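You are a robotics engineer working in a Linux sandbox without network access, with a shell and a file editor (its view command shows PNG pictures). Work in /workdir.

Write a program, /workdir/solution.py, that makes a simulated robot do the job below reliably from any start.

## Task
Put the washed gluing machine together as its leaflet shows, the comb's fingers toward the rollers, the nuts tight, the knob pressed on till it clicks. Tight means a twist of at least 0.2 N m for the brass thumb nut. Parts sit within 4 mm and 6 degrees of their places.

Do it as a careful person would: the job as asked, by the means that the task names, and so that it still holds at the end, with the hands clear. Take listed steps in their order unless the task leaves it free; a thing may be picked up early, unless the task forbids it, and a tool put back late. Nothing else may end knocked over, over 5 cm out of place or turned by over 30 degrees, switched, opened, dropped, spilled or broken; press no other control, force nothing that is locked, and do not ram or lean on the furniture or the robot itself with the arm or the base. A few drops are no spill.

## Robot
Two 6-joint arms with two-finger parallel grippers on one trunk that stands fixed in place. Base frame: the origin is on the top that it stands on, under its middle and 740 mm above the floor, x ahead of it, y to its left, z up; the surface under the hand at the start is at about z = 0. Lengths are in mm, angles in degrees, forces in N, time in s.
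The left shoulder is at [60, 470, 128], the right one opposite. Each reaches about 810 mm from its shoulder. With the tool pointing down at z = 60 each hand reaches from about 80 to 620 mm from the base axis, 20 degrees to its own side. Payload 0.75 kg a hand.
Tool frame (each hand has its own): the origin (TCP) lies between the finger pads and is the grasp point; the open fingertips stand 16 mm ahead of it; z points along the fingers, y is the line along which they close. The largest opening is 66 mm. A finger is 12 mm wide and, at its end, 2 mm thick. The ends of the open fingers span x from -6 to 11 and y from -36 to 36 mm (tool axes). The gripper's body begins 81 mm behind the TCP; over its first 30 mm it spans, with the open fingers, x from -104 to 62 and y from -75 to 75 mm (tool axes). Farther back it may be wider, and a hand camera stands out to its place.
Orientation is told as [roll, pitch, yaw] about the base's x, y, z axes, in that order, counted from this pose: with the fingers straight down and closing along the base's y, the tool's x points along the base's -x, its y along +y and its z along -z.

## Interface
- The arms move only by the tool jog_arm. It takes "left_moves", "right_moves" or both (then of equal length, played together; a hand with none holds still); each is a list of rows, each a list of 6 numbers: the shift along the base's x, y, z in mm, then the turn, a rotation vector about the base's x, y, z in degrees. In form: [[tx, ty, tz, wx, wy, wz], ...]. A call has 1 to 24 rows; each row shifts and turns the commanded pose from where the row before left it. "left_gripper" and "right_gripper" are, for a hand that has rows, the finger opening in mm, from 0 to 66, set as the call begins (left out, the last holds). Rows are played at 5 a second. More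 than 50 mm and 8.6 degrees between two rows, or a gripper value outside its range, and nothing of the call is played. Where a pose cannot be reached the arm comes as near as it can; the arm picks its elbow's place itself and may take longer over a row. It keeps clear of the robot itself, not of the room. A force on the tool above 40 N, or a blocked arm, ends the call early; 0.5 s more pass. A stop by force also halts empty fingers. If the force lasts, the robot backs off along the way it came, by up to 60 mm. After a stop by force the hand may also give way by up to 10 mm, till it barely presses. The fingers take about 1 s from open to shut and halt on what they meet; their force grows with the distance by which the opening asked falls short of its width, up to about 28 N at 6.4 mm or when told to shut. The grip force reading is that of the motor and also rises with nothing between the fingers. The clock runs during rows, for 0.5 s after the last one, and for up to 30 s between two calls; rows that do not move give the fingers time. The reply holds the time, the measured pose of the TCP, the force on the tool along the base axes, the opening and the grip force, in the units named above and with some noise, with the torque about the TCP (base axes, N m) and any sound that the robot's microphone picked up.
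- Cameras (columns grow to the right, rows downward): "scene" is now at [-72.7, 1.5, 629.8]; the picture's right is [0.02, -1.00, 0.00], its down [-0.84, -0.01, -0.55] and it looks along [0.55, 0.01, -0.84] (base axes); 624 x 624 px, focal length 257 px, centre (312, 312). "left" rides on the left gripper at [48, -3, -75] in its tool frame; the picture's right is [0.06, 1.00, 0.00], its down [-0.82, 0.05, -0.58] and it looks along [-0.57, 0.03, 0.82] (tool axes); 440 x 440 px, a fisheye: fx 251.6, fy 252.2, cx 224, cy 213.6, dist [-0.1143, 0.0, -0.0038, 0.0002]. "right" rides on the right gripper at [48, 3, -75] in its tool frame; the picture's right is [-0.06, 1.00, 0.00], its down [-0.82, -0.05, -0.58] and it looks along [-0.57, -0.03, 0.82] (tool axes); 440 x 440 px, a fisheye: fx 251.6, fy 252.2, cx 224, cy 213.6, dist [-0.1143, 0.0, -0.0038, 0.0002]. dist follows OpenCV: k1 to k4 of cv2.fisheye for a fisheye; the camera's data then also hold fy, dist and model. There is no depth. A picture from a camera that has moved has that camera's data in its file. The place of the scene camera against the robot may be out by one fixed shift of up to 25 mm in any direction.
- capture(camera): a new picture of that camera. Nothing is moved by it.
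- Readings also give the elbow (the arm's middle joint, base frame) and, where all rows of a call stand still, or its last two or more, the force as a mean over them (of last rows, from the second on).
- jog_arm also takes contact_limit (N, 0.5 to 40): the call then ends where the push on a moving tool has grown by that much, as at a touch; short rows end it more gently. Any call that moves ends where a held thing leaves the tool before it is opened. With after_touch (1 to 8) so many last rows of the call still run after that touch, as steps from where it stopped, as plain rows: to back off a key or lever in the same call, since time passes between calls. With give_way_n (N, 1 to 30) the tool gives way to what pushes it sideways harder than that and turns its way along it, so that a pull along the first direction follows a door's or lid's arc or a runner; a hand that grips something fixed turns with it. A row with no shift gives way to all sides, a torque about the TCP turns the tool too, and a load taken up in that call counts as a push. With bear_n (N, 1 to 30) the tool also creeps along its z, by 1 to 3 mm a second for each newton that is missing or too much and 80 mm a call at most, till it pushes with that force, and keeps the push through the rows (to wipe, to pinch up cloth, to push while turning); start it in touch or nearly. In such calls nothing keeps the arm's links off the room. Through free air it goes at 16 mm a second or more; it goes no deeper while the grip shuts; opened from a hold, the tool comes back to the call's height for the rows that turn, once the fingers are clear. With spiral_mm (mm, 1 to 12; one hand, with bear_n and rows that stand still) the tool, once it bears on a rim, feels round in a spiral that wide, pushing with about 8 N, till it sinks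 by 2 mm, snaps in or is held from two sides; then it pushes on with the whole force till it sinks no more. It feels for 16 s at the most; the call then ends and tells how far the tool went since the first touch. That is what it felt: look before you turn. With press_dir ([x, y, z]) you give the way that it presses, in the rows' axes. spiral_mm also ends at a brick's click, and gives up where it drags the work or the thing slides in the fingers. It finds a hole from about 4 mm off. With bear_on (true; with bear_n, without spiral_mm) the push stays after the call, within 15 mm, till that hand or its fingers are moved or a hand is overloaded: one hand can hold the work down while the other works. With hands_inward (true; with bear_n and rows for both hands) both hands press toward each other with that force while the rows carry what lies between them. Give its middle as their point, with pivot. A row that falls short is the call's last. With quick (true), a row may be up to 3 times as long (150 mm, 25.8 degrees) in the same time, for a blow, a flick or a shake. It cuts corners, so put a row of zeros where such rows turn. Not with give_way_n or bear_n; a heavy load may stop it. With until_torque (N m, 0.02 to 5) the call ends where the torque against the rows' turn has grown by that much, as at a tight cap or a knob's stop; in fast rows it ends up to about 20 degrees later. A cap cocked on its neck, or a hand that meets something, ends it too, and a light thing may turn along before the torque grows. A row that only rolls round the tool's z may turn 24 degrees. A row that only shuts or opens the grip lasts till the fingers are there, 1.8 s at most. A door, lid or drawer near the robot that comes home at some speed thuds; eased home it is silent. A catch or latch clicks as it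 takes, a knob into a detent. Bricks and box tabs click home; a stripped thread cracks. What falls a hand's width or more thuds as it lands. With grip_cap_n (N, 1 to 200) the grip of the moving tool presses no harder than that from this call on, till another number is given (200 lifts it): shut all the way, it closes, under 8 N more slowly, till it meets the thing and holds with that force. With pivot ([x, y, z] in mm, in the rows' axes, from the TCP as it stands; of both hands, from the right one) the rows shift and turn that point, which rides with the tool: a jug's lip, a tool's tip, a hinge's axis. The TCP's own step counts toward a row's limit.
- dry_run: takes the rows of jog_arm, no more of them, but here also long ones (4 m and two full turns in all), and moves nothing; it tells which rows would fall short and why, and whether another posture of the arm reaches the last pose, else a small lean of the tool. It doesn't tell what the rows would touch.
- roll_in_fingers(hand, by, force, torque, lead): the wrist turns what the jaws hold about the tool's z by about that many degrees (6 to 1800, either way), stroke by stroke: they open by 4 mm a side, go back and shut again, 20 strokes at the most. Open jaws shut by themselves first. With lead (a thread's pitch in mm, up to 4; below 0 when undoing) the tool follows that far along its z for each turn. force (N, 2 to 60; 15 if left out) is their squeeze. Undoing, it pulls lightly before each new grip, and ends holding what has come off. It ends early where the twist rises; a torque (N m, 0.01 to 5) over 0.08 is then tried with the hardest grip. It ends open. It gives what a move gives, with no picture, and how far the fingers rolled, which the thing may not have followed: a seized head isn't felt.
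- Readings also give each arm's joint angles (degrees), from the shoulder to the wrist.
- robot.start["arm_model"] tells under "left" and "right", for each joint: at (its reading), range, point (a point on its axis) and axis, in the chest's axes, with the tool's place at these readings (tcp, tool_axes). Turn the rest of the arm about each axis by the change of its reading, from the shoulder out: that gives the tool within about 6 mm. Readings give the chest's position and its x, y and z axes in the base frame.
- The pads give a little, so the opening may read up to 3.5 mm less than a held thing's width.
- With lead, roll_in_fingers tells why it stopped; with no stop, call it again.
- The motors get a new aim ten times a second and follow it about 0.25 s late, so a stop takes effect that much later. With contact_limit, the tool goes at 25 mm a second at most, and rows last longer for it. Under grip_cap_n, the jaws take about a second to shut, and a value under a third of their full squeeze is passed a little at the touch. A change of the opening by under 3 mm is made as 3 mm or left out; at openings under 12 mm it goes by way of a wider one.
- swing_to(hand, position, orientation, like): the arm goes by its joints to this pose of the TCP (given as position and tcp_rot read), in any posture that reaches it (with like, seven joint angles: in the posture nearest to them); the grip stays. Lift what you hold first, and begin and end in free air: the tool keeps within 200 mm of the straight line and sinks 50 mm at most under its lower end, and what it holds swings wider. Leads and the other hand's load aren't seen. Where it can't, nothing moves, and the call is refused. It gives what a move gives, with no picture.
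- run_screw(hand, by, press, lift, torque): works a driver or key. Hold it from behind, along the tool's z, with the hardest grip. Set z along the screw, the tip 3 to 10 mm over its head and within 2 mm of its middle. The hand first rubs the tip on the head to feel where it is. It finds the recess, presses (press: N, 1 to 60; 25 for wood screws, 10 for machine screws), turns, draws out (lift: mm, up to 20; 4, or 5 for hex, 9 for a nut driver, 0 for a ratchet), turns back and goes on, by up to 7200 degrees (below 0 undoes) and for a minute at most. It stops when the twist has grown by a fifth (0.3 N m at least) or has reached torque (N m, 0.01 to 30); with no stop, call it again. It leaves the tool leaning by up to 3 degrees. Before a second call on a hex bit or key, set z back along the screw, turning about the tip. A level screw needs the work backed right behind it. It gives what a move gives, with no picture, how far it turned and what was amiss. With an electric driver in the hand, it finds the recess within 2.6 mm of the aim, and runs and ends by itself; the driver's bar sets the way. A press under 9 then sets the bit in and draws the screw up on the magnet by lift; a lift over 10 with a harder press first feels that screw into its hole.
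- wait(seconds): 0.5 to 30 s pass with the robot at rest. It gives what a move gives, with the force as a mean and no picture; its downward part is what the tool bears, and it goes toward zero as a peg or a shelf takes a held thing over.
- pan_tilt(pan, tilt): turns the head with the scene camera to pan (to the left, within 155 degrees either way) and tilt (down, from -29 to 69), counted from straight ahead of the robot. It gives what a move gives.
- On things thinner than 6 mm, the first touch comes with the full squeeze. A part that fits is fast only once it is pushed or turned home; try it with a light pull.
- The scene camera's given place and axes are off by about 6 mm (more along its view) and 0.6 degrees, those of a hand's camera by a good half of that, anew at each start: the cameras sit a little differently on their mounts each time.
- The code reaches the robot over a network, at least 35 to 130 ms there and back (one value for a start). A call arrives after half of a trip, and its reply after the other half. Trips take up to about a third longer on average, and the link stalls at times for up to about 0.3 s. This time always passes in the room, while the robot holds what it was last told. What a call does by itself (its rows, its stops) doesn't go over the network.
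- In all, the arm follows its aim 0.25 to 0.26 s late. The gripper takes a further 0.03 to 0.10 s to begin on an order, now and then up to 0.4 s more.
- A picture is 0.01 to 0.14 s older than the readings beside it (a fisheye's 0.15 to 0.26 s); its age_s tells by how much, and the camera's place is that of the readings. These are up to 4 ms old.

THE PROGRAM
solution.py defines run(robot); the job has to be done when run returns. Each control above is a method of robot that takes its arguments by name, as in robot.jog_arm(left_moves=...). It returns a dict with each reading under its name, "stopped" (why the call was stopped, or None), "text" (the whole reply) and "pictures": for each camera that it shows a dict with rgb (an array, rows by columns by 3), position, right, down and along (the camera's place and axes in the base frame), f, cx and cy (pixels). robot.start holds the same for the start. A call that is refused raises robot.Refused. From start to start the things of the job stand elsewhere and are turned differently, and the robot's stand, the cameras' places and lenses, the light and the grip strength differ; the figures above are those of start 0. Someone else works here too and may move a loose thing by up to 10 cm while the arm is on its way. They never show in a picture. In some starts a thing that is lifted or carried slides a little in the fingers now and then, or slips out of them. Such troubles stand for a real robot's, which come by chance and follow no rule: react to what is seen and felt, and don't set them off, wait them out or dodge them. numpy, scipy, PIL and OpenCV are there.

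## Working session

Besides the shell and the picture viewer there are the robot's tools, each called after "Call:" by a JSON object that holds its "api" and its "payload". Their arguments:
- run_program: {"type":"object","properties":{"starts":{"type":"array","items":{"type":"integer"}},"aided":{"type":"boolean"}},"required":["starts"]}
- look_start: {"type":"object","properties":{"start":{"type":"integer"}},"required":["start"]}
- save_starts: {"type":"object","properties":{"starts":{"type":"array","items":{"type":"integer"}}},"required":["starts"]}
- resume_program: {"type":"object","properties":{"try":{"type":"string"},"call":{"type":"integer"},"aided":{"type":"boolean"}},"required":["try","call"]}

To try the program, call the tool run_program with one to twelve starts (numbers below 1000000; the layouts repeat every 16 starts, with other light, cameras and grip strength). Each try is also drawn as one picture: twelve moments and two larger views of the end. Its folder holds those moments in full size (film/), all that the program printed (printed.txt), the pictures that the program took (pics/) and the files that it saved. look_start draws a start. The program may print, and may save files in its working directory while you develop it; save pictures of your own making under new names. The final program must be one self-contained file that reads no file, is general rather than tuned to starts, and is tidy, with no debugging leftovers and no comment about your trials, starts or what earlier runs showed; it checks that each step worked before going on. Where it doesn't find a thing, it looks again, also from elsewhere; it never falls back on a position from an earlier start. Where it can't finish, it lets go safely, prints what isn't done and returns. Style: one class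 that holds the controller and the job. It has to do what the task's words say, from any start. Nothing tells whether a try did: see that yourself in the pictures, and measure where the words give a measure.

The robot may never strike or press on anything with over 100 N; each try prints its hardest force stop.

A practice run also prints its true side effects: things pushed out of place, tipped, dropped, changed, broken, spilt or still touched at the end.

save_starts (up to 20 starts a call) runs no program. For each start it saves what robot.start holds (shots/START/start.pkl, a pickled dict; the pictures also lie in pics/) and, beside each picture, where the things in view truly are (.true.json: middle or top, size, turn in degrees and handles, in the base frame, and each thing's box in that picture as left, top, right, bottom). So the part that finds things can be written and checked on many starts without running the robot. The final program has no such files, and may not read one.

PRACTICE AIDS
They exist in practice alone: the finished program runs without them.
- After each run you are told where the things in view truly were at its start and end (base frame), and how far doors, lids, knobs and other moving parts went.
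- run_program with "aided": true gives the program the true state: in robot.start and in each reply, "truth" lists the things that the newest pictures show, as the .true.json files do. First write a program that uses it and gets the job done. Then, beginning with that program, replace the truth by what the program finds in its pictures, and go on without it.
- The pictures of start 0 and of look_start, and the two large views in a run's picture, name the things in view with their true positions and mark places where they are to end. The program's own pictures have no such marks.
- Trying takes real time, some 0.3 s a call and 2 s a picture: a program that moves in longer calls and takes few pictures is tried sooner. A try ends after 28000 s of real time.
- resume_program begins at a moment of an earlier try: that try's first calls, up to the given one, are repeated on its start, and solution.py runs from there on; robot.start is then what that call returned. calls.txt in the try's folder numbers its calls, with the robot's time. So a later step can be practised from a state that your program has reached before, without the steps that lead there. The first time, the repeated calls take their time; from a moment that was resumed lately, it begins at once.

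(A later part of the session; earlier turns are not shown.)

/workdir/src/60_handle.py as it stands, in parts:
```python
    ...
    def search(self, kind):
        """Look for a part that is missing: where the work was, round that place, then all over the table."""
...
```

View /tmp/b.png

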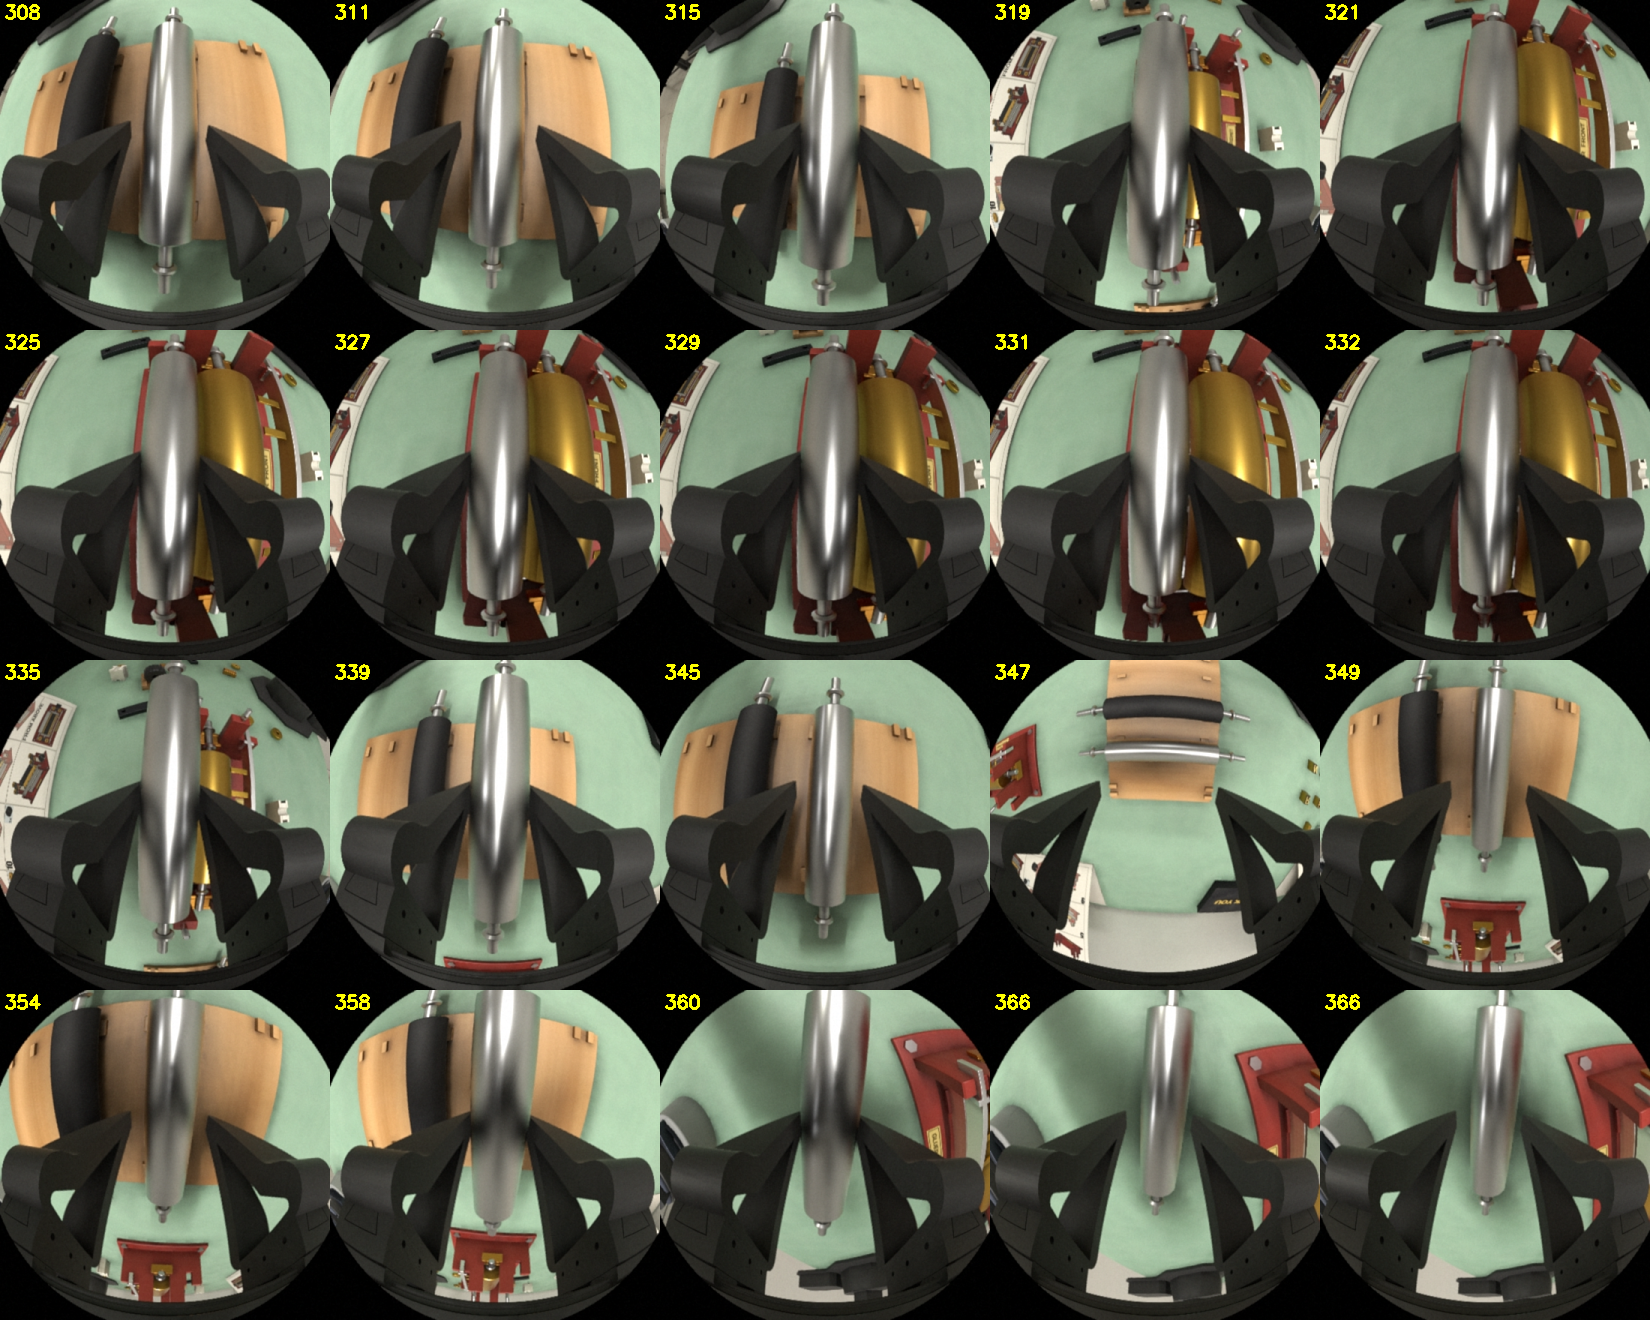

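Call:
{"api": "run_program", "payload": {"starts": [1072,1073,1074,1075,1076,1077,1078,1079]}}

```text
start 1072: the program ran to its end; ended at 2103 s after 1131 calls; force stops 0; side effects: none; picture: runs/080_start1072/film.png
truly, at the start (base frame, mm): glue pan middle [482.0, -75.0, 14.0], turned 92.0 degrees; bronze half bearing middle [157.0, 75.0, 8.0], turned 44.0 degrees; white spacer block middle [400.0, -383.0, 21.0], turned -49.0 degrees; bronze half bearing middle [230.0, -333.0, 8.0], turned -56.0 degrees; black cap bar middle [218.0, -255.0, 6.0], turned -24.0 degrees; bronze half bearing middle [410.0, -177.0, 8.0], turned -88.0 degrees; white spacer block middle [217.0, -165.0, 21.0], turned 94.0 degrees; bronze half bearing middle [305.0, -315.0, 8.0], turned -69.0 degrees; black cap bar middle [406.0, -481.0, 6.0], turned 100.0 degrees; brass glue roller middle [231.0, 277.0, 38.0], turned -177.0 degrees; rubber feed roller middle [300.0, 289.0, 28.0], turned -177.0 degrees; steel metering roller middle [360.0, 293.0, 27.0], turned -177.0 degrees; pick-off comb middle [468.0, 248.0, 22.0], turned 113.0 degrees; brass thumb nut middle [271.0, -396.0, 7.0], turned 132.0 degrees; brass thumb nut middle [392.0, 48.0, 7.0], turned 55.0 degrees; brass thumb nut middle [155.0, -25.0, 7.0], turned -167.0 degrees
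truly, at the end (base frame, mm): glue pan middle [300.0, 0.0, 22.0], turned 90.0 degrees; bronze half bearing middle [300.0, 100.0, 44.0], turned 90.0 degrees; white spacer block middle [300.0, 100.0, 73.0], turned 90.0 degrees; bronze half bearing middle [300.0, 100.0, 102.0], turned 90.0 degrees; black cap bar middle [299.0, 99.0, 117.0], turned 90.0 degrees; white spacer block middle [300.0, -100.0, 73.0], turned 90.0 degrees; bronze half bearing middle [300.0, -100.0, 102.0], turned -90.0 degrees; black cap bar middle [301.0, -100.0, 117.0], turned 91.0 degrees; brass glue roller middle [300.0, -6.0, 52.0], turned -180.0 degrees; rubber feed roller middle [300.0, 1.0, 94.0], turned 0.0 degrees; steel metering roller middle [342.0, -1.0, 52.0], turned -180.0 degrees; pick-off comb middle [263.0, 0.0, 67.0], turned -90.0 degrees; brass thumb nut middle [275.0, -100.0, 130.0], turned 146.0 degrees; brass thumb nut middle [275.0, 100.0, 130.0], turned -33.0 degrees; brass thumb nut middle [325.0, 100.0, 130.0], turned -163.0 degrees; brass thumb nut middle [325.0, -100.0, 130.0], turned -102.0 degrees
Setback: the knob does not lie where it was seen.
The gluing machine is put together.

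start 1073: the program ran to its end; ended at 1931 s after 1036 calls; force stops 0; side effects: none; picture: runs/080_start1073/film.png
truly, at the start (base frame, mm): glue pan middle [438.0, 63.0, 14.0], turned -90.0 degrees; bronze half bearing middle [106.0, 15.0, 8.0], turned 160.0 degrees; white spacer block middle [316.0, 163.0, 21.0], turned 177.0 degrees; bronze half bearing middle [247.0, -305.0, 8.0], turned -53.0 degrees; black cap bar middle [544.0, -462.0, 6.0], turned -86.0 degrees; bronze half bearing middle [270.0, -193.0, 8.0], turned 127.0 degrees; white spacer block middle [557.0, -340.0, 21.0], turned -103.0 degrees; bronze half bearing middle [120.0, -301.0, 8.0], turned -125.0 degrees; black cap bar middle [459.0, -115.0, 6.0], turned 178.0 degrees; brass glue roller middle [261.0, 382.0, 38.0], turned 159.0 degrees; rubber feed roller middle [328.0, 365.0, 28.0], turned 159.0 degrees; steel metering roller middle [384.0, 343.0, 27.0], turned 159.0 degrees; pick-off comb middle [518.0, 360.0, 11.0], turned -91.0 degrees; brass thumb nut middle [268.0, -410.0, 7.0], turned -132.0 degrees; brass thumb nut middle [197.0, -234.0, 7.0], turned -72.0 degrees; brass thumb nut middle [439.0, -339.0, 7.0], turned -89.0 degrees
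truly, at the end (base frame, mm): glue pan middle [301.0, -1.0, 22.0], turned 90.0 degrees; bronze half bearing middle [300.0, 100.0, 44.0], turned 90.0 degrees; white spacer block middle [300.0, 100.0, 73.0], turned -90.0 degrees; bronze half bearing middle [300.0, 100.0, 102.0], turned 90.0 degrees; black cap bar middle [300.0, 100.0, 117.0], turned 91.0 degrees; white spacer block middle [300.0, -100.0, 73.0], turned -90.0 degrees; bronze half bearing middle [300.0, -100.0, 102.0], turned 90.0 degrees; black cap bar middle [301.0, -100.0, 117.0], turned 91.0 degrees; brass glue roller middle [300.0, -7.0, 52.0], turned 0.0 degrees; rubber feed roller middle [300.0, 0.0, 94.0], turned -180.0 degrees; steel metering roller middle [342.0, 0.0, 52.0], turned 0.0 degrees; pick-off comb middle [263.0, 0.0, 67.0], turned -90.0 degrees; brass thumb nut middle [325.0, -100.0, 130.0], turned -82.0 degrees; brass thumb nut middle [275.0, 100.0, 130.0], turned -39.0 degrees; brass thumb nut middle [275.0, -100.0, 130.0], turned -41.0 degrees; brass thumb nut middle [325.0, 100.0, 130.0], turned 36.0 degrees
Setback: the cap bar slipped out of the left hand.
The gluing machine is put together.

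start 1074: the program ran to its end; ended at 2119 s after 1164 calls; force stops 0; side effects: none; picture: runs/080_start1074/film.png
truly, at the start (base frame, mm): glue pan middle [457.0, 92.0, 14.0], turned 105.0 degrees; bronze half bearing middle [560.0, -418.0, 8.0], turned 6.0 degrees; white spacer block middle [178.0, -293.0, 21.0], turned -155.0 degrees; bronze half bearing middle [252.0, -332.0, 8.0], turned -99.0 degrees; black cap bar middle [154.0, -103.0, 6.0], turned 86.0 degrees; bronze half bearing middle [443.0, -228.0, 8.0], turned -81.0 degrees; white spacer block middle [539.0, -347.0, 21.0], turned 129.0 degrees; bronze half bearing middle [377.0, -417.0, 8.0], turned -58.0 degrees; black cap bar middle [321.0, -306.0, 6.0], turned 12.0 degrees; brass glue roller middle [159.0, 244.0, 38.0], turned 174.0 degrees; rubber feed roller middle [229.0, 245.0, 28.0], turned 174.0 degrees; steel metering roller middle [289.0, 239.0, 27.0], turned 174.0 degrees; pick-off comb middle [346.0, 214.0, 24.0], turned 78.0 degrees; brass thumb nut middle [390.0, -273.0, 7.0], turned 144.0 degrees; brass thumb nut middle [68.0, -261.0, 7.0], turned -24.0 degrees; brass thumb nut middle [173.0, -192.0, 7.0], turned -152.0 degrees
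truly, at the end (base frame, mm): glue pan middle [300.0, -51.0, 22.0], turned 91.0 degrees; bronze half bearing middle [300.0, 50.0, 44.0], turned -90.0 degrees; white spacer block middle [300.0, 50.0, 73.0], turned -90.0 degrees; bronze half bearing middle [300.0, -150.0, 102.0], turned -90.0 degrees; black cap bar middle [300.0, 50.0, 117.0], turned -90.0 degrees; white spacer block middle [300.0, -150.0, 73.0], turned -90.0 degrees; bronze half bearing middle [300.0, 50.0, 102.0], turned 90.0 degrees; black cap bar middle [300.0, -150.0, 117.0], turned -89.0 degrees; brass glue roller middle [300.0, -57.0, 52.0], turned -180.0 degrees; rubber feed roller middle [300.0, -50.0, 94.0], turned -180.0 degrees; steel metering roller middle [342.0, -51.0, 52.0], turned 180.0 degrees; pick-off comb middle [262.0, -51.0, 67.0], turned -90.0 degrees; brass thumb nut middle [325.0, 50.0, 130.0], turned -152.0 degrees; brass thumb nut middle [275.0, 50.0, 130.0], turned -29.0 degrees; brass thumb nut middle [275.0, -150.0, 130.0], turned 164.0 degrees; brass thumb nut middle [325.0, -150.0, 130.0], turned -62.0 degrees
The gluing machine is put together.

start 1075: the program ran to its end; ended at 2236 s after 1225 calls; force stops 0; side effects: none; picture: runs/080_start1075/film.png
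truly, at the start (base frame, mm): 
truly, at the end (base frame, mm): glue pan middle [301.0, -49.0, 22.0], turned -90.0 degrees; white spacer block middle [300.0, -150.0, 73.0], turned -90.0 degrees; bronze half bearing middle [300.0, -150.0, 102.0], turned -90.0 degrees; black cap bar middle [299.0, 50.0, 117.0], turned -90.0 degrees; bronze half bearing middle [300.0, 51.0, 44.0], turned 90.0 degrees; white spacer block middle [300.0, 51.0, 73.0], turned 90.0 degrees; bronze half bearing middle [300.0, 50.0, 102.0], turned 90.0 degrees; black cap bar middle [300.0, -150.0, 117.0], turned -90.0 degrees; brass glue roller middle [301.0, -56.0, 52.0], turned -180.0 degrees; rubber feed roller middle [301.0, -49.0, 94.0], turned 180.0 degrees; steel metering roller middle [342.0, -50.0, 52.0], turned 180.0 degrees; pick-off comb middle [263.0, -51.0, 67.0], turned -90.0 degrees; brass thumb nut middle [275.0, -150.0, 130.0], turned -54.0 degrees; brass thumb nut middle [325.0, 50.0, 130.0], turned 158.0 degrees; brass thumb nut middle [325.0, -150.0, 130.0], turned 171.0 degrees; brass thumb nut middle [275.0, 50.0, 130.0], turned 19.0 degrees
Setback: no comb is seen within reach.
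Setback: the right arm was halted: stopped in row 4 (right hand): the held thing left the tool; the commanded pose is now the measured one.
The gluing machine is put together.

start 1076: the program ran to its end; ended at 2512 s after 1253 calls; force stops 0; side effects: none; picture: runs/080_start1076/film.png
truly, at the start (base frame, mm): glue pan middle [451.0, -44.0, 14.0], turned 95.0 degrees; bronze half bearing middle [167.0, -90.0, 8.0], turned -143.0 degrees; white spacer block middle [312.0, -285.0, 21.0], turned 158.0 degrees; bronze half bearing middle [119.0, -324.0, 8.0], turned -130.0 degrees; black cap bar middle [445.0, -175.0, 6.0], turned -67.0 degrees; bronze half bearing middle [164.0, -226.0, 8.0], turned -60.0 degrees; white spacer block middle [254.0, -517.0, 21.0], turned -1.0 degrees; bronze half bearing middle [278.0, -350.0, 8.0], turned -125.0 degrees; black cap bar middle [476.0, -349.0, 6.0], turned 105.0 degrees; brass glue roller middle [159.0, 262.0, 38.0], turned 178.0 degrees; rubber feed roller middle [228.0, 267.0, 28.0], turned 178.0 degrees; steel metering roller middle [288.0, 264.0, 27.0], turned 178.0 degrees; pick-off comb middle [498.0, 275.0, 11.0], turned 89.0 degrees; brass thumb nut middle [378.0, -384.0, 7.0], turned -1.0 degrees; brass thumb nut middle [208.0, -543.0, 7.0], turned -2.0 degrees; brass thumb nut middle [333.0, -384.0, 7.0], turned -77.0 degrees
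truly, at the end (base frame, mm): glue pan middle [299.0, -50.0, 22.0], turned 90.0 degrees; bronze half bearing middle [300.0, 50.0, 44.0], turned -90.0 degrees; white spacer block middle [300.0, 50.0, 73.0], turned -90.0 degrees; bronze half bearing middle [300.0, -150.0, 102.0], turned -90.0 degrees; black cap bar middle [300.0, -150.0, 117.0], turned 90.0 degrees; white spacer block middle [300.0, -150.0, 73.0], turned -90.0 degrees; bronze half bearing middle [300.0, 50.0, 102.0], turned 90.0 degrees; black cap bar middle [299.0, 50.0, 117.0], turned -90.0 degrees; brass glue roller middle [300.0, -57.0, 52.0], turned -180.0 degrees; rubber feed roller middle [300.0, -49.0, 94.0], turned 0.0 degrees; steel metering roller middle [342.0, -50.0, 52.0], turned 180.0 degrees; pick-off comb middle [263.0, -51.0, 67.0], turned -90.0 degrees; brass thumb nut middle [275.0, 50.0, 130.0], turned 92.0 degrees; brass thumb nut middle [325.0, -150.0, 130.0], turned 51.0 degrees; brass thumb nut middle [325.0, 50.0, 130.0], turned 5.0 degrees; brass thumb nut middle [275.0, -150.0, 130.0], turned -107.0 degrees
Setback: the comb does not lie where it was seen.
Setback: the nut slipped out of the right hand.
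Setback: the knob slipped out of the right hand.
The gluing machine is put together.

start 1077: the program ran to its end; ended at 3518 s after 1676 calls; force stops 0; side effects: none; picture: runs/080_start1077/film.png
truly, at the start (base frame, mm): glue pan middle [474.0, 17.0, 14.0], turned -94.0 degrees; bronze half bearing middle [491.0, -535.0, 8.0], turned 41.0 degrees; white spacer block middle [269.0, -450.0, 21.0], turned -48.0 degrees; bronze half bearing middle [306.0, -320.0, 8.0], turned -71.0 degrees; black cap bar middle [444.0, -149.0, 6.0], turned 47.0 degrees; bronze half bearing middle [256.0, -213.0, 8.0], turned -90.0 degrees; white spacer block middle [217.0, -95.0, 21.0], turned -174.0 degrees; bronze half bearing middle [150.0, -363.0, 8.0], turned -96.0 degrees; black cap bar middle [381.0, -390.0, 6.0], turned 122.0 degrees; brass glue roller middle [180.0, 287.0, 38.0], turned 175.0 degrees; rubber feed roller middle [250.0, 288.0, 28.0], turned 175.0 degrees; steel metering roller middle [310.0, 282.0, 27.0], turned 175.0 degrees; pick-off comb middle [452.0, 310.0, 19.0], turned 18.0 degrees; brass thumb nut middle [369.0, -519.0, 7.0], turned -155.0 degrees; brass thumb nut middle [127.0, -86.0, 7.0], turned 8.0 degrees; brass thumb nut middle [229.0, -255.0, 7.0], turned -76.0 degrees
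truly, at the end (base frame, mm): glue pan middle [301.0, -50.0, 22.0], turned -90.0 degrees; bronze half bearing middle [300.0, 50.0, 44.0], turned 90.0 degrees; white spacer block middle [300.0, 50.0, 73.0], turned 90.0 degrees; bronze half bearing middle [300.0, 50.0, 102.0], turned 90.0 degrees; black cap bar middle [300.0, -150.0, 117.0], turned -90.0 degrees; bronze half bearing middle [300.0, -150.0, 44.0], turned 90.0 degrees; white spacer block middle [300.0, -150.0, 73.0], turned 90.0 degrees; bronze half bearing middle [300.0, -150.0, 102.0], turned -89.0 degrees; black cap bar middle [300.0, 50.0, 117.0], turned -89.0 degrees; brass glue roller middle [300.0, -59.0, 52.0], turned -180.0 degrees; rubber feed roller middle [300.0, -51.0, 94.0], turned 180.0 degrees; steel metering roller middle [342.0, -50.0, 52.0], turned -180.0 degrees; pick-off comb middle [262.0, -51.0, 67.0], turned -90.0 degrees; brass thumb nut middle [714.0, -284.0, 13.0], turned 93.0 degrees; brass thumb nut middle [325.0, 50.0, 130.0], turned 57.0 degrees; brass thumb nut middle [325.0, -150.0, 130.0], turned -176.0 degrees
Setback: the brass roller slipped out of the left hand.
Setback: the fingers did not close on the nut on its stud.
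Setback: the nut has swung round in the fingers.
Setback: no nut is seen within reach.
Setback: no nut is seen within reach.
Setback: no nut is seen within reach.
Setback: no nut is seen within reach.
Setback: no nut is seen within reach.
Setback: no nut is seen within reach.
Setback: no nut is seen within reach.
Setback: no nut is seen within reach.
Setback: no nut is seen within reach.
Setback: no nut is seen within reach.
Not done: step 17, the nut.
Not done: step 18, the knob.

start 1078: the program ran to its end; ended at 1646 s after 725 calls; force stops 0; side effects: gl roller on the floor; picture: runs/080_start1078/film.png
truly, at the start (base frame, mm): 
truly, at the end (base frame, mm): 
Setback: the bearing slipped out of the left hand.
Setback: the brass roller slipped out of the left hand.
Setback: the ends of the brass roller are not seen.
Setback: the ends of the brass roller are not seen.
Setback: the ends of the brass roller are not seen.
Setback: the ends of the brass roller are not seen.
Setback: the ends of the brass roller are not seen.
Setback: the ends of the brass roller are not seen.
Setback: the ends of the brass roller are not seen.
Setback: the ends of the brass roller are not seen.
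Setback: the ends of the brass roller are not seen.
Not done: step 4, the brass roller.
Not done: step 5, the comb.
Not done: step 6, the steel roller.
Not done: step 7, the spacer.
Not done: step 8, the spacer.
Not done: step 9, the rubber roller.
Not done: step 10, the bearing.
Not done: step 11, the bearing.
Not done: step 12, the cap bar.
Not done: step 13, the cap bar.
Not done: step 14, the nut.
Not done: step 15, the nut.
Not done: step 16, the nut.
Not done: step 17, the nut.
Not done: step 18, the knob.

start 1079: the program ran to its end; ended at 2287 s after 1186 calls; force stops 0; side effects: none; picture: runs/080_start1079/film.png
truly, at the start (base frame, mm): 
truly, at the end (base frame, mm): glue pan middle [301.0, -49.0, 22.0], turned 90.0 degrees; white spacer block middle [300.0, -150.0, 73.0], turned 90.0 degrees; bronze half bearing middle [300.0, -150.0, 102.0], turned -90.0 degrees; black cap bar middle [299.0, 50.0, 117.0], turned -89.0 degrees; bronze half bearing middle [300.0, 50.0, 44.0], turned 90.0 degrees; white spacer block middle [300.0, 50.0, 73.0], turned -90.0 degrees; bronze half bearing middle [300.0, 50.0, 102.0], turned 90.0 degrees; black cap bar middle [301.0, -150.0, 117.0], turned 90.0 degrees; brass glue roller middle [300.0, -56.0, 52.0], turned -180.0 degrees; rubber feed roller middle [300.0, -50.0, 94.0], turned 0.0 degrees; steel metering roller middle [342.0, -51.0, 52.0], turned 180.0 degrees; pick-off comb middle [263.0, -51.0, 67.0], turned -90.0 degrees; brass thumb nut middle [275.0, 50.0, 130.0], turned 18.0 degrees; brass thumb nut middle [325.0, 50.0, 130.0], turned -144.0 degrees; brass thumb nut middle [325.0, -150.0, 130.0], turned -170.0 degrees; brass thumb nut middle [275.0, -150.0, 130.0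], turned -132.0 degrees
Setback: the bearing slipped out of the right hand.
Setback: the bearing does not lie where it was seen.
The gluing machine is put together.
```

```bash
cd /workdir; python - <<'E'
import cv2,numpy as np,glob,re
def sheet(run,sel,out,cols=6,s=270):
    P=sorted(glob.glob(f'/workdir/runs/{run}/pics/*t.png'),key=lambda p:int(re.search(r'(\d+)_\w+\.png',p).group(1)))
    print(run,len(P),' '.join(p.split('/')[-1][:-4].replace('_left','L').replace('_right','R') for p in P)[-900:])
    T=[]
    for p in sel(P):
        im=cv2.resize(cv2.imread(p),(s,s),interpolation=cv2.INTER_AREA); cv2.putText(im,p.split('/')[-1][:-4],(4,18),0,.6,(0,255,255),2); T.append(im)
    while len(T)%cols: T.append(0*T[0])
    cv2.imwrite(out,np.vstack([np.hstack(T[i:i+cols]) for i in range(0,len(T),cols)]))
num=lambda p:int(re.search(r'(\d+)_\w+\.png',p).group(1))
sheet('080_start1078',lambda P:[p for p in P if num(p)>195][:24],'/tmp/a.png')
sheet('080_start1077',lambda P:[p for p in P if num(p)>1010][:30],'/tmp/b.png')
E
sed -n 1,204p src/60_handle.py; sed -n '/def search/,/def free_hands/p' src/60_handle.py
```

```text
080_start1078 315  382R 384R 386R 388R 390R 392R 395R 397R 402L 404L 406L 408L 410L 413L 415L 417L 419L 421L 423L 425L 427L 429L 432L 434L 437R 439R 441R 443R 445R 447R 449R 451R 453R 456R 458R 460R 465L 467L 469L 471L 473L 475L 478L 480L 482L 484L 486L 488L 490L 492L 494L 496L 499R 501R 504R 506R 508R 510R 512R 514R 516R 518R 520R 522R 527L 529L 532L 534L 536L 538L 540L 542L 544L 546L 548L 551L 553L 555L 558L 560L 562L 565R 567R 569R 571R 573R 575R 577R 579R 581R 583R 585R 587R 593L 595L 597L 599L 601L 603L 605L 607L 609L 611L 613L 617L 619L 621L 623L 625L 627L 630R 632R 634R 636R 638R 640R 642R 644R 646R 648R 650R 653R 658L 660L 662L 664L 666L 668L 670L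 672L 674L 676L 678L 681L 684L 686L 688L 690L 692L 695R 697R 699R 701R 703R 705R 707R 709R 711R 713R 715R 717R 723L 725L 727L 729L 731L 733L 735L 737L 739L 741L 743L 746L 748L 750L 752L 754L 757L 760R 762R 764R 766R 768R 770R 772R 774R 776R 778R 780R 782R
080_start1077 513  1409L 1411L 1413L 1415L 1418R 1420R 1422R 1424R 1426R 1428R 1430R 1432R 1434R 1436R 1438R 1440R 1442R 1447R 1449R 1451R 1454L 1456L 1458L 1460L 1463L 1465L 1468L 1470L 1472L 1474L 1477R 1479R 1481R 1483R 1485R 1487R 1489R 1491R 1493R 1495R 1497R 1499R 1501R 1505R 1507R 1509R 1511R 1514L 1516L 1518L 1520L 1522L 1524L 1526L 1528L 1531L 1533L 1535L 1538R 1540R 1542R 1544R 1546R 1548R 1550R 1552R 1554R 1558R 1562R 1567R 1569R 1571R 1574L 1576L 1578L 1580L 1582L 1584L 1586L 1588L 1591L 1593L 1595L 1598R 1600R 1602R 1604R 1606R 1608R 1610R 1612R 1614R 1616R 1618R 1620R 1622R 1626R 1628R 1630R 1632R 1635L 1637L 1639L 1641L 1644L 1646L 1648L 1650L 1652L 1654L 1656L 1659R 1662R 1664R 1666R 1668R 1670R 1672R 1674R 1676R 1678R 1680R 1682R 1684R 1686R 1691R 1693R 1695R 1698L 1700L 1702L 1704L 1706L 1708L 1710L 1712L 1714L 1716L 1718L 1721R 1723R 1725R 1727R 1729R 1731R 1734R 1736R 1740R 1744R 1747R

    # ------------------------------------------------------------------ taking and leaving parts

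    def refit(self, view, kind, place):
        """The exact pose of a part that should lie here."""
        fit = fit_edges(view, kind.shape, place, rest_doubt(view, kind, place, 3, 4, 3), self.standing())
        self.note('refit', fit.score, between(place, fit.pose))
        if fit.score < 0.4:
            raise Setback(f"the {kind.name} does not lie where it was seen")
        return nearest(kind, fit.pose, place)

    def forget(self, kind, point):
        self.loose = [part for part in self.loose if part.kind is not kind or norm(part.pose[:3, 3] - point) > 20]

    def give_up_on(self, part):
        """Drop a sighting that led nowhere, so that the part is looked for anew."""
        self.focus = part.pose[:3, 3]
        self.failures.append(self.focus)
        self.fallen.add(part.kind.name)
        self.forget(part.kind, self.focus)

    def grab(self, arm, kind, place):
        """With the open hand near a part, close in on it by sight, grip it and lift it."""
        grasp = arm.hold.grasp
        goal = righted(kind, place) @ inverse(grasp)
        self.glide(arm, backed(goal, arm.hold.clear + 4))
        for within in (1.4, 1.4, 2, 3):
            self.line_up(arm, backed(goal, arm.hold.clear), TIP, -goal[:3, 2], 0.9)
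            place = self.refit(self.look(arm), kind, place)
            goal = righted(kind, place) @ inverse(grasp)
            if norm(np.cross(carry(goal, TIP) - carry(self.tool(arm), TIP), goal[:3, 2])) < within:
                break
        else:
            raise Setback(f"the fingers do not line up with the {kind.name}")
        for least in (0, 1.5):
            depth = between(self.tool(arm), goal)[:3] @ goal[:3, 2]
            if depth > least:
                self.shift(arm, depth * goal[:3, 2], contact_limit=25)
        found = inverse(self.tool(arm)) @ goal @ grasp
        self.note('miss', between(found, grasp))
        self.fingers(arm, 0)
        self.note('gap', self.gap(arm), self.reading[arm.hand + '_grasp_force'])
        if not arm.width - 4.5 < self.gap(arm) < arm.width + 2:
            raise Setback(f"the fingers did not close on the {kind.name}")
        self.forget(kind, place[:3, 3])
        arm.held, arm.grasp = kind, pose(found[0, 3] - grasp[0, 3], 0, found[2, 3] - grasp[2, 3]) @ grasp
        self.lift(arm, 60)
        if not self.watch(arm):
            raise Setback(f"the {kind.name} is not seen in the fingers")
        return place

    def take(self, part, plan):
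        """Pick a part up as planned and give the arm; None if a close look shows that it lies otherwise."""
        kind, planned = part.kind, nearest(part.kind, part.pose, plan.pick @ plan.hold.grasp)
        arm = next(arm for arm in self.arms if arm.hand == plan.hand)
        self.worker, self.focus = arm, part.pose[:3, 3]
        arm.hold, arm.width, arm.origin = plan.hold, plan.hold.width, planned
        try:
            self.travel(arm, backed(plan.pick, 50), min(arm.width + plan.spare, 66))
            view = self.look(arm)
            places = [nearest(kind, fit.pose @ pose(yaw=yaw), planned) for fit in self.scan(view, self.focus, 70)
                      if fit.kind is kind for yaw in (0, 180 * (kind in ENDED))]
            self.note('scan', [between(planned, p) for p in places[::2]])
            place = next((place for place in places if gap_between(kind, planned, place) < 16), planned)
            if place is planned and not any(other is part for other in self.loose):
                return None
            arm.origin = self.grab(arm, kind, self.refit(view, kind, place))
        except Setback:
            self.tried.append(plan.pick)
            self.give_up_on(part)
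            raise
        return arm

    def watch(self, arm):
        """Look, and find how the part sits in the fingers.  Gives whether it is seen there."""
        view = self.look(arm)
        before = arm.grasp  #dev
        arm.grasp, fit = fit_held(view, arm.held, arm.grasp, arm.width, self.standing())
        self.note('hold %.2f %d' % (fit.score, fit.length), between(before, arm.grasp), 'frame %.2f %d' % (view.fit.score, view.fit.length))
        return fit.score > 0.35

    def carried(self, arm):
        return self.tool(arm) @ arm.grasp

    def let_go(self, arm, spare=6, height=45, aside=0):
        """Open the fingers a little and draw them off upward; wider still, lest they drag a light part up."""
        self.fingers(arm, arm.width + spare)
        arm.held, closing = None, self.tool(arm)[:3, 1]
        up = unit(Z - closing[2] * closing) if abs(closing[2]) > 0.3 else Z
        self.shift(arm, 6 * up + aside)
        self.shift(arm, (height - 6) * up, 8, gap=arm.width + max(spare, 14 * (arm.width < 28)))

    def set_down(self, arm, place):
        """Leave the part on the table, to be taken anew."""
        kind = arm.held
        try:
            self.travel(arm, lifted(place, 45) @ inverse(arm.grasp))
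            self.watch(arm)
            self.glide(arm, lifted(place, 12) @ inverse(arm.grasp))
            depth = min(self.carried(arm)[2, 3] - place[2, 3] + 3, carry(self.tool(arm), HAND_BODY)[:, 2].min())
            self.shift(arm, -depth * Z, 3, contact_limit=25, halts=("was asked",))
        except Setback:
            self.tried.append(place @ inverse(arm.grasp))
            raise
        self.note('set', between(place, self.carried(arm)), self.reading[arm.hand + '_contact_force'])
        self.focus = np.r_[self.carried(arm)[:2, 3], place[2, 3]]
        self.let_go(arm)
        self.loose.append(Record(kind=kind, pose=rigid(place[:3, :3], self.focus), quality=1.1, shown=1, scale=1))
        self.scan(self.look(arm), self.focus, 70)

    def put_back(self, arm, place):
        """Leave the part in this pose if its hold allows that, else elsewhere on the table."""
        home = make_site(arm.held, place, 6, self.terrain())
        self.set_down(arm, plan_return(arm.hand, arm.held, arm.grasp, arm.width + 6, home))

    def trust(self, part):
        return part.quality - 0.3 * sum(norm(part.pose[:3, 3] - point) < 20 for point in self.failures)

    def candidates(self, kind):
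        """The most trustworthy sightings of a kind, as many as there are such parts still to fit."""
        left = kind.count - sum(step.kind is kind for step in self.fitted)
        return sorted((part for part in self.loose if part.kind is kind), key=self.trust, reverse=True)[:left]

    def find_end(self, kind):
        """Look at the knob or the brass roller so that its ends, which differ little, can be told apart."""
        distance, turn, pitch, shown = (150, 90, -20, bore_shown) if kind is KNOB else (240, 0, 0, stub_shown)
        for part in self.candidates(kind):
            self.focus, best, surety = part.pose[:3, 3], None, 0
            yaw = (heading_of(part.pose) + turn + 90) % 180 - 90
            for arm, back in itertools.product(self.by_distance(self.focus), (0, 180)):
                view = self.look_at(arm, self.focus, distance, yaw + back, pitch)
                fits = [fit for fit in self.scan(view, self.focus, 70) if fit.kind is kind] if view else []
                if fits and abs(lead := shown(view, fits[0].pose)) > surety:
                    best, surety = fits[0], abs(lead)
                    best.pose = best.pose @ pose(yaw=180 * (lead < 0))
                    self.note('END', lead, best.pose[:3, 1])
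                if surety > 0.25 or view and not fits:
                    break
            if best:
                self.loose = [other for other in self.loose if other.kind is not kind] + [best]
                return
            self.give_up_on(part)
        raise Setback(f"the ends of the {kind.name} are not seen")

    def choose(self, kind, goal):
        """The part of a kind that is best brought to a goal, and the plan for its first move."""
        parts = self.candidates(kind)
        for spare in (12, 6):
            starts = [make_site(kind, righted(kind, part.pose), spare, self.terrain(part)) for part in parts]
            for planner, enough in ((plan_direct, DETOUR + 10), (plan_route, np.inf), (plan_shunt, np.inf)):
                plans = [planner(start, goal) for start in starts]
                for part, plan in sorted(zip(parts, plans), key=lambda pair: pair[1].cost):
                    if plan.cost < enough:
                        plan.spare = spare
                        return part, plan
        for part in parts:
            self.give_up_on(part)
        raise Setback(f"no {kind.name} is seen within reach")

    def fetch(self, step):
        """Get the part for a step into a hand in a hold that suits its seat.  Gives the arm."""
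        kind = step.kind
        for _ in range(7):
            if kind in ENDED:
                self.find_end(kind)
            heights = (np.array((step.gate + 10, step.hover)) - step.room) * step.back[2]
            place = lifted(self.machine() @ step.seat, step.room)
            farther = self.by_distance(place[:3, 3])[1].hand if step.seat[1, 3] and len(self.fitted) > 2 else None
            goal = make_site(kind, place, 5, self.terrain(), step.lean, heights, step.room - step.drop, farther)
            part, plan = self.choose(kind, goal)
            self.note('PLAN', kind.name, plan.hand, plan.cost, plan.end is goal, part.pose[:3, 3], 'tool z', plan.pick[:3, 2], 'x', plan.pick[:3, 0])
            arm = self.take(part, plan)
            if arm and plan.end is goal:
                arm.seat = nearest(kind, step.seat, inverse(self.machine()) @ plan.place)
                arm.stance = plan.place @ inverse(plan.hold.grasp)
                return arm
            if arm:
                (self.put_back if self.swung(arm) else self.set_down)(arm, plan.place)
            elif kind in self.missing():
                self.search(kind)
        raise Setback(f"the {kind.name} cannot be got into a good hold")

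    # ------------------------------------------------------------------ putting parts in

    def shortfall(self, step, place):
        """By how much the highest corner of a part in this pose stands off its seat."""
        place, cloud = inverse(self.machine()) @ place, step.kind.cloud
        return ((carry(place, cloud) - carry(nearest(step.kind, step.seat, place), cloud)) @ step.back).max()

    def over(self, arm, step, height, offset=0):
        """The tool's pose with the part this far short of its seat."""
        place = moved(arm.seat, np.r_[height * step.back + offset, 0, 0, 0])
        return self.machine() @ place @ inverse(arm.grasp)

    def swung(self, arm):
        return norm(between(arm.hold.grasp, arm.grasp)[3:]) > 13

    def check_hold(self, arm):
        if self.swung(arm):
            raise Setback(f"the {arm.held.name} has swung round in the fingers")

    def approach(self, arm, step):
        """Carry the part to a little short of its gate."""
        self.check_hold(arm)
    def search(self, kind):
        """Look for a part that is missing: where the work was, round that place, then all over the table."""
        for k in range(7):
            if k and kind not in self.missing():
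                return
            point = (self.focus + spin(2, 150 * k) @ X * (110 * (k > 0))) * (1, 1, 0)
            for arm in self.by_distance(point):
                if view := self.look_at(arm, point, 260, 40 * (k % 3 - 1) * (k > 0)):
                    self.scan(view, point, 160)
                    break
        self.fallen.add(kind.name)
        self.survey(240, 60 * len(self.failures) % 180 - 60, self.missing())

    def free_hands(self):
```

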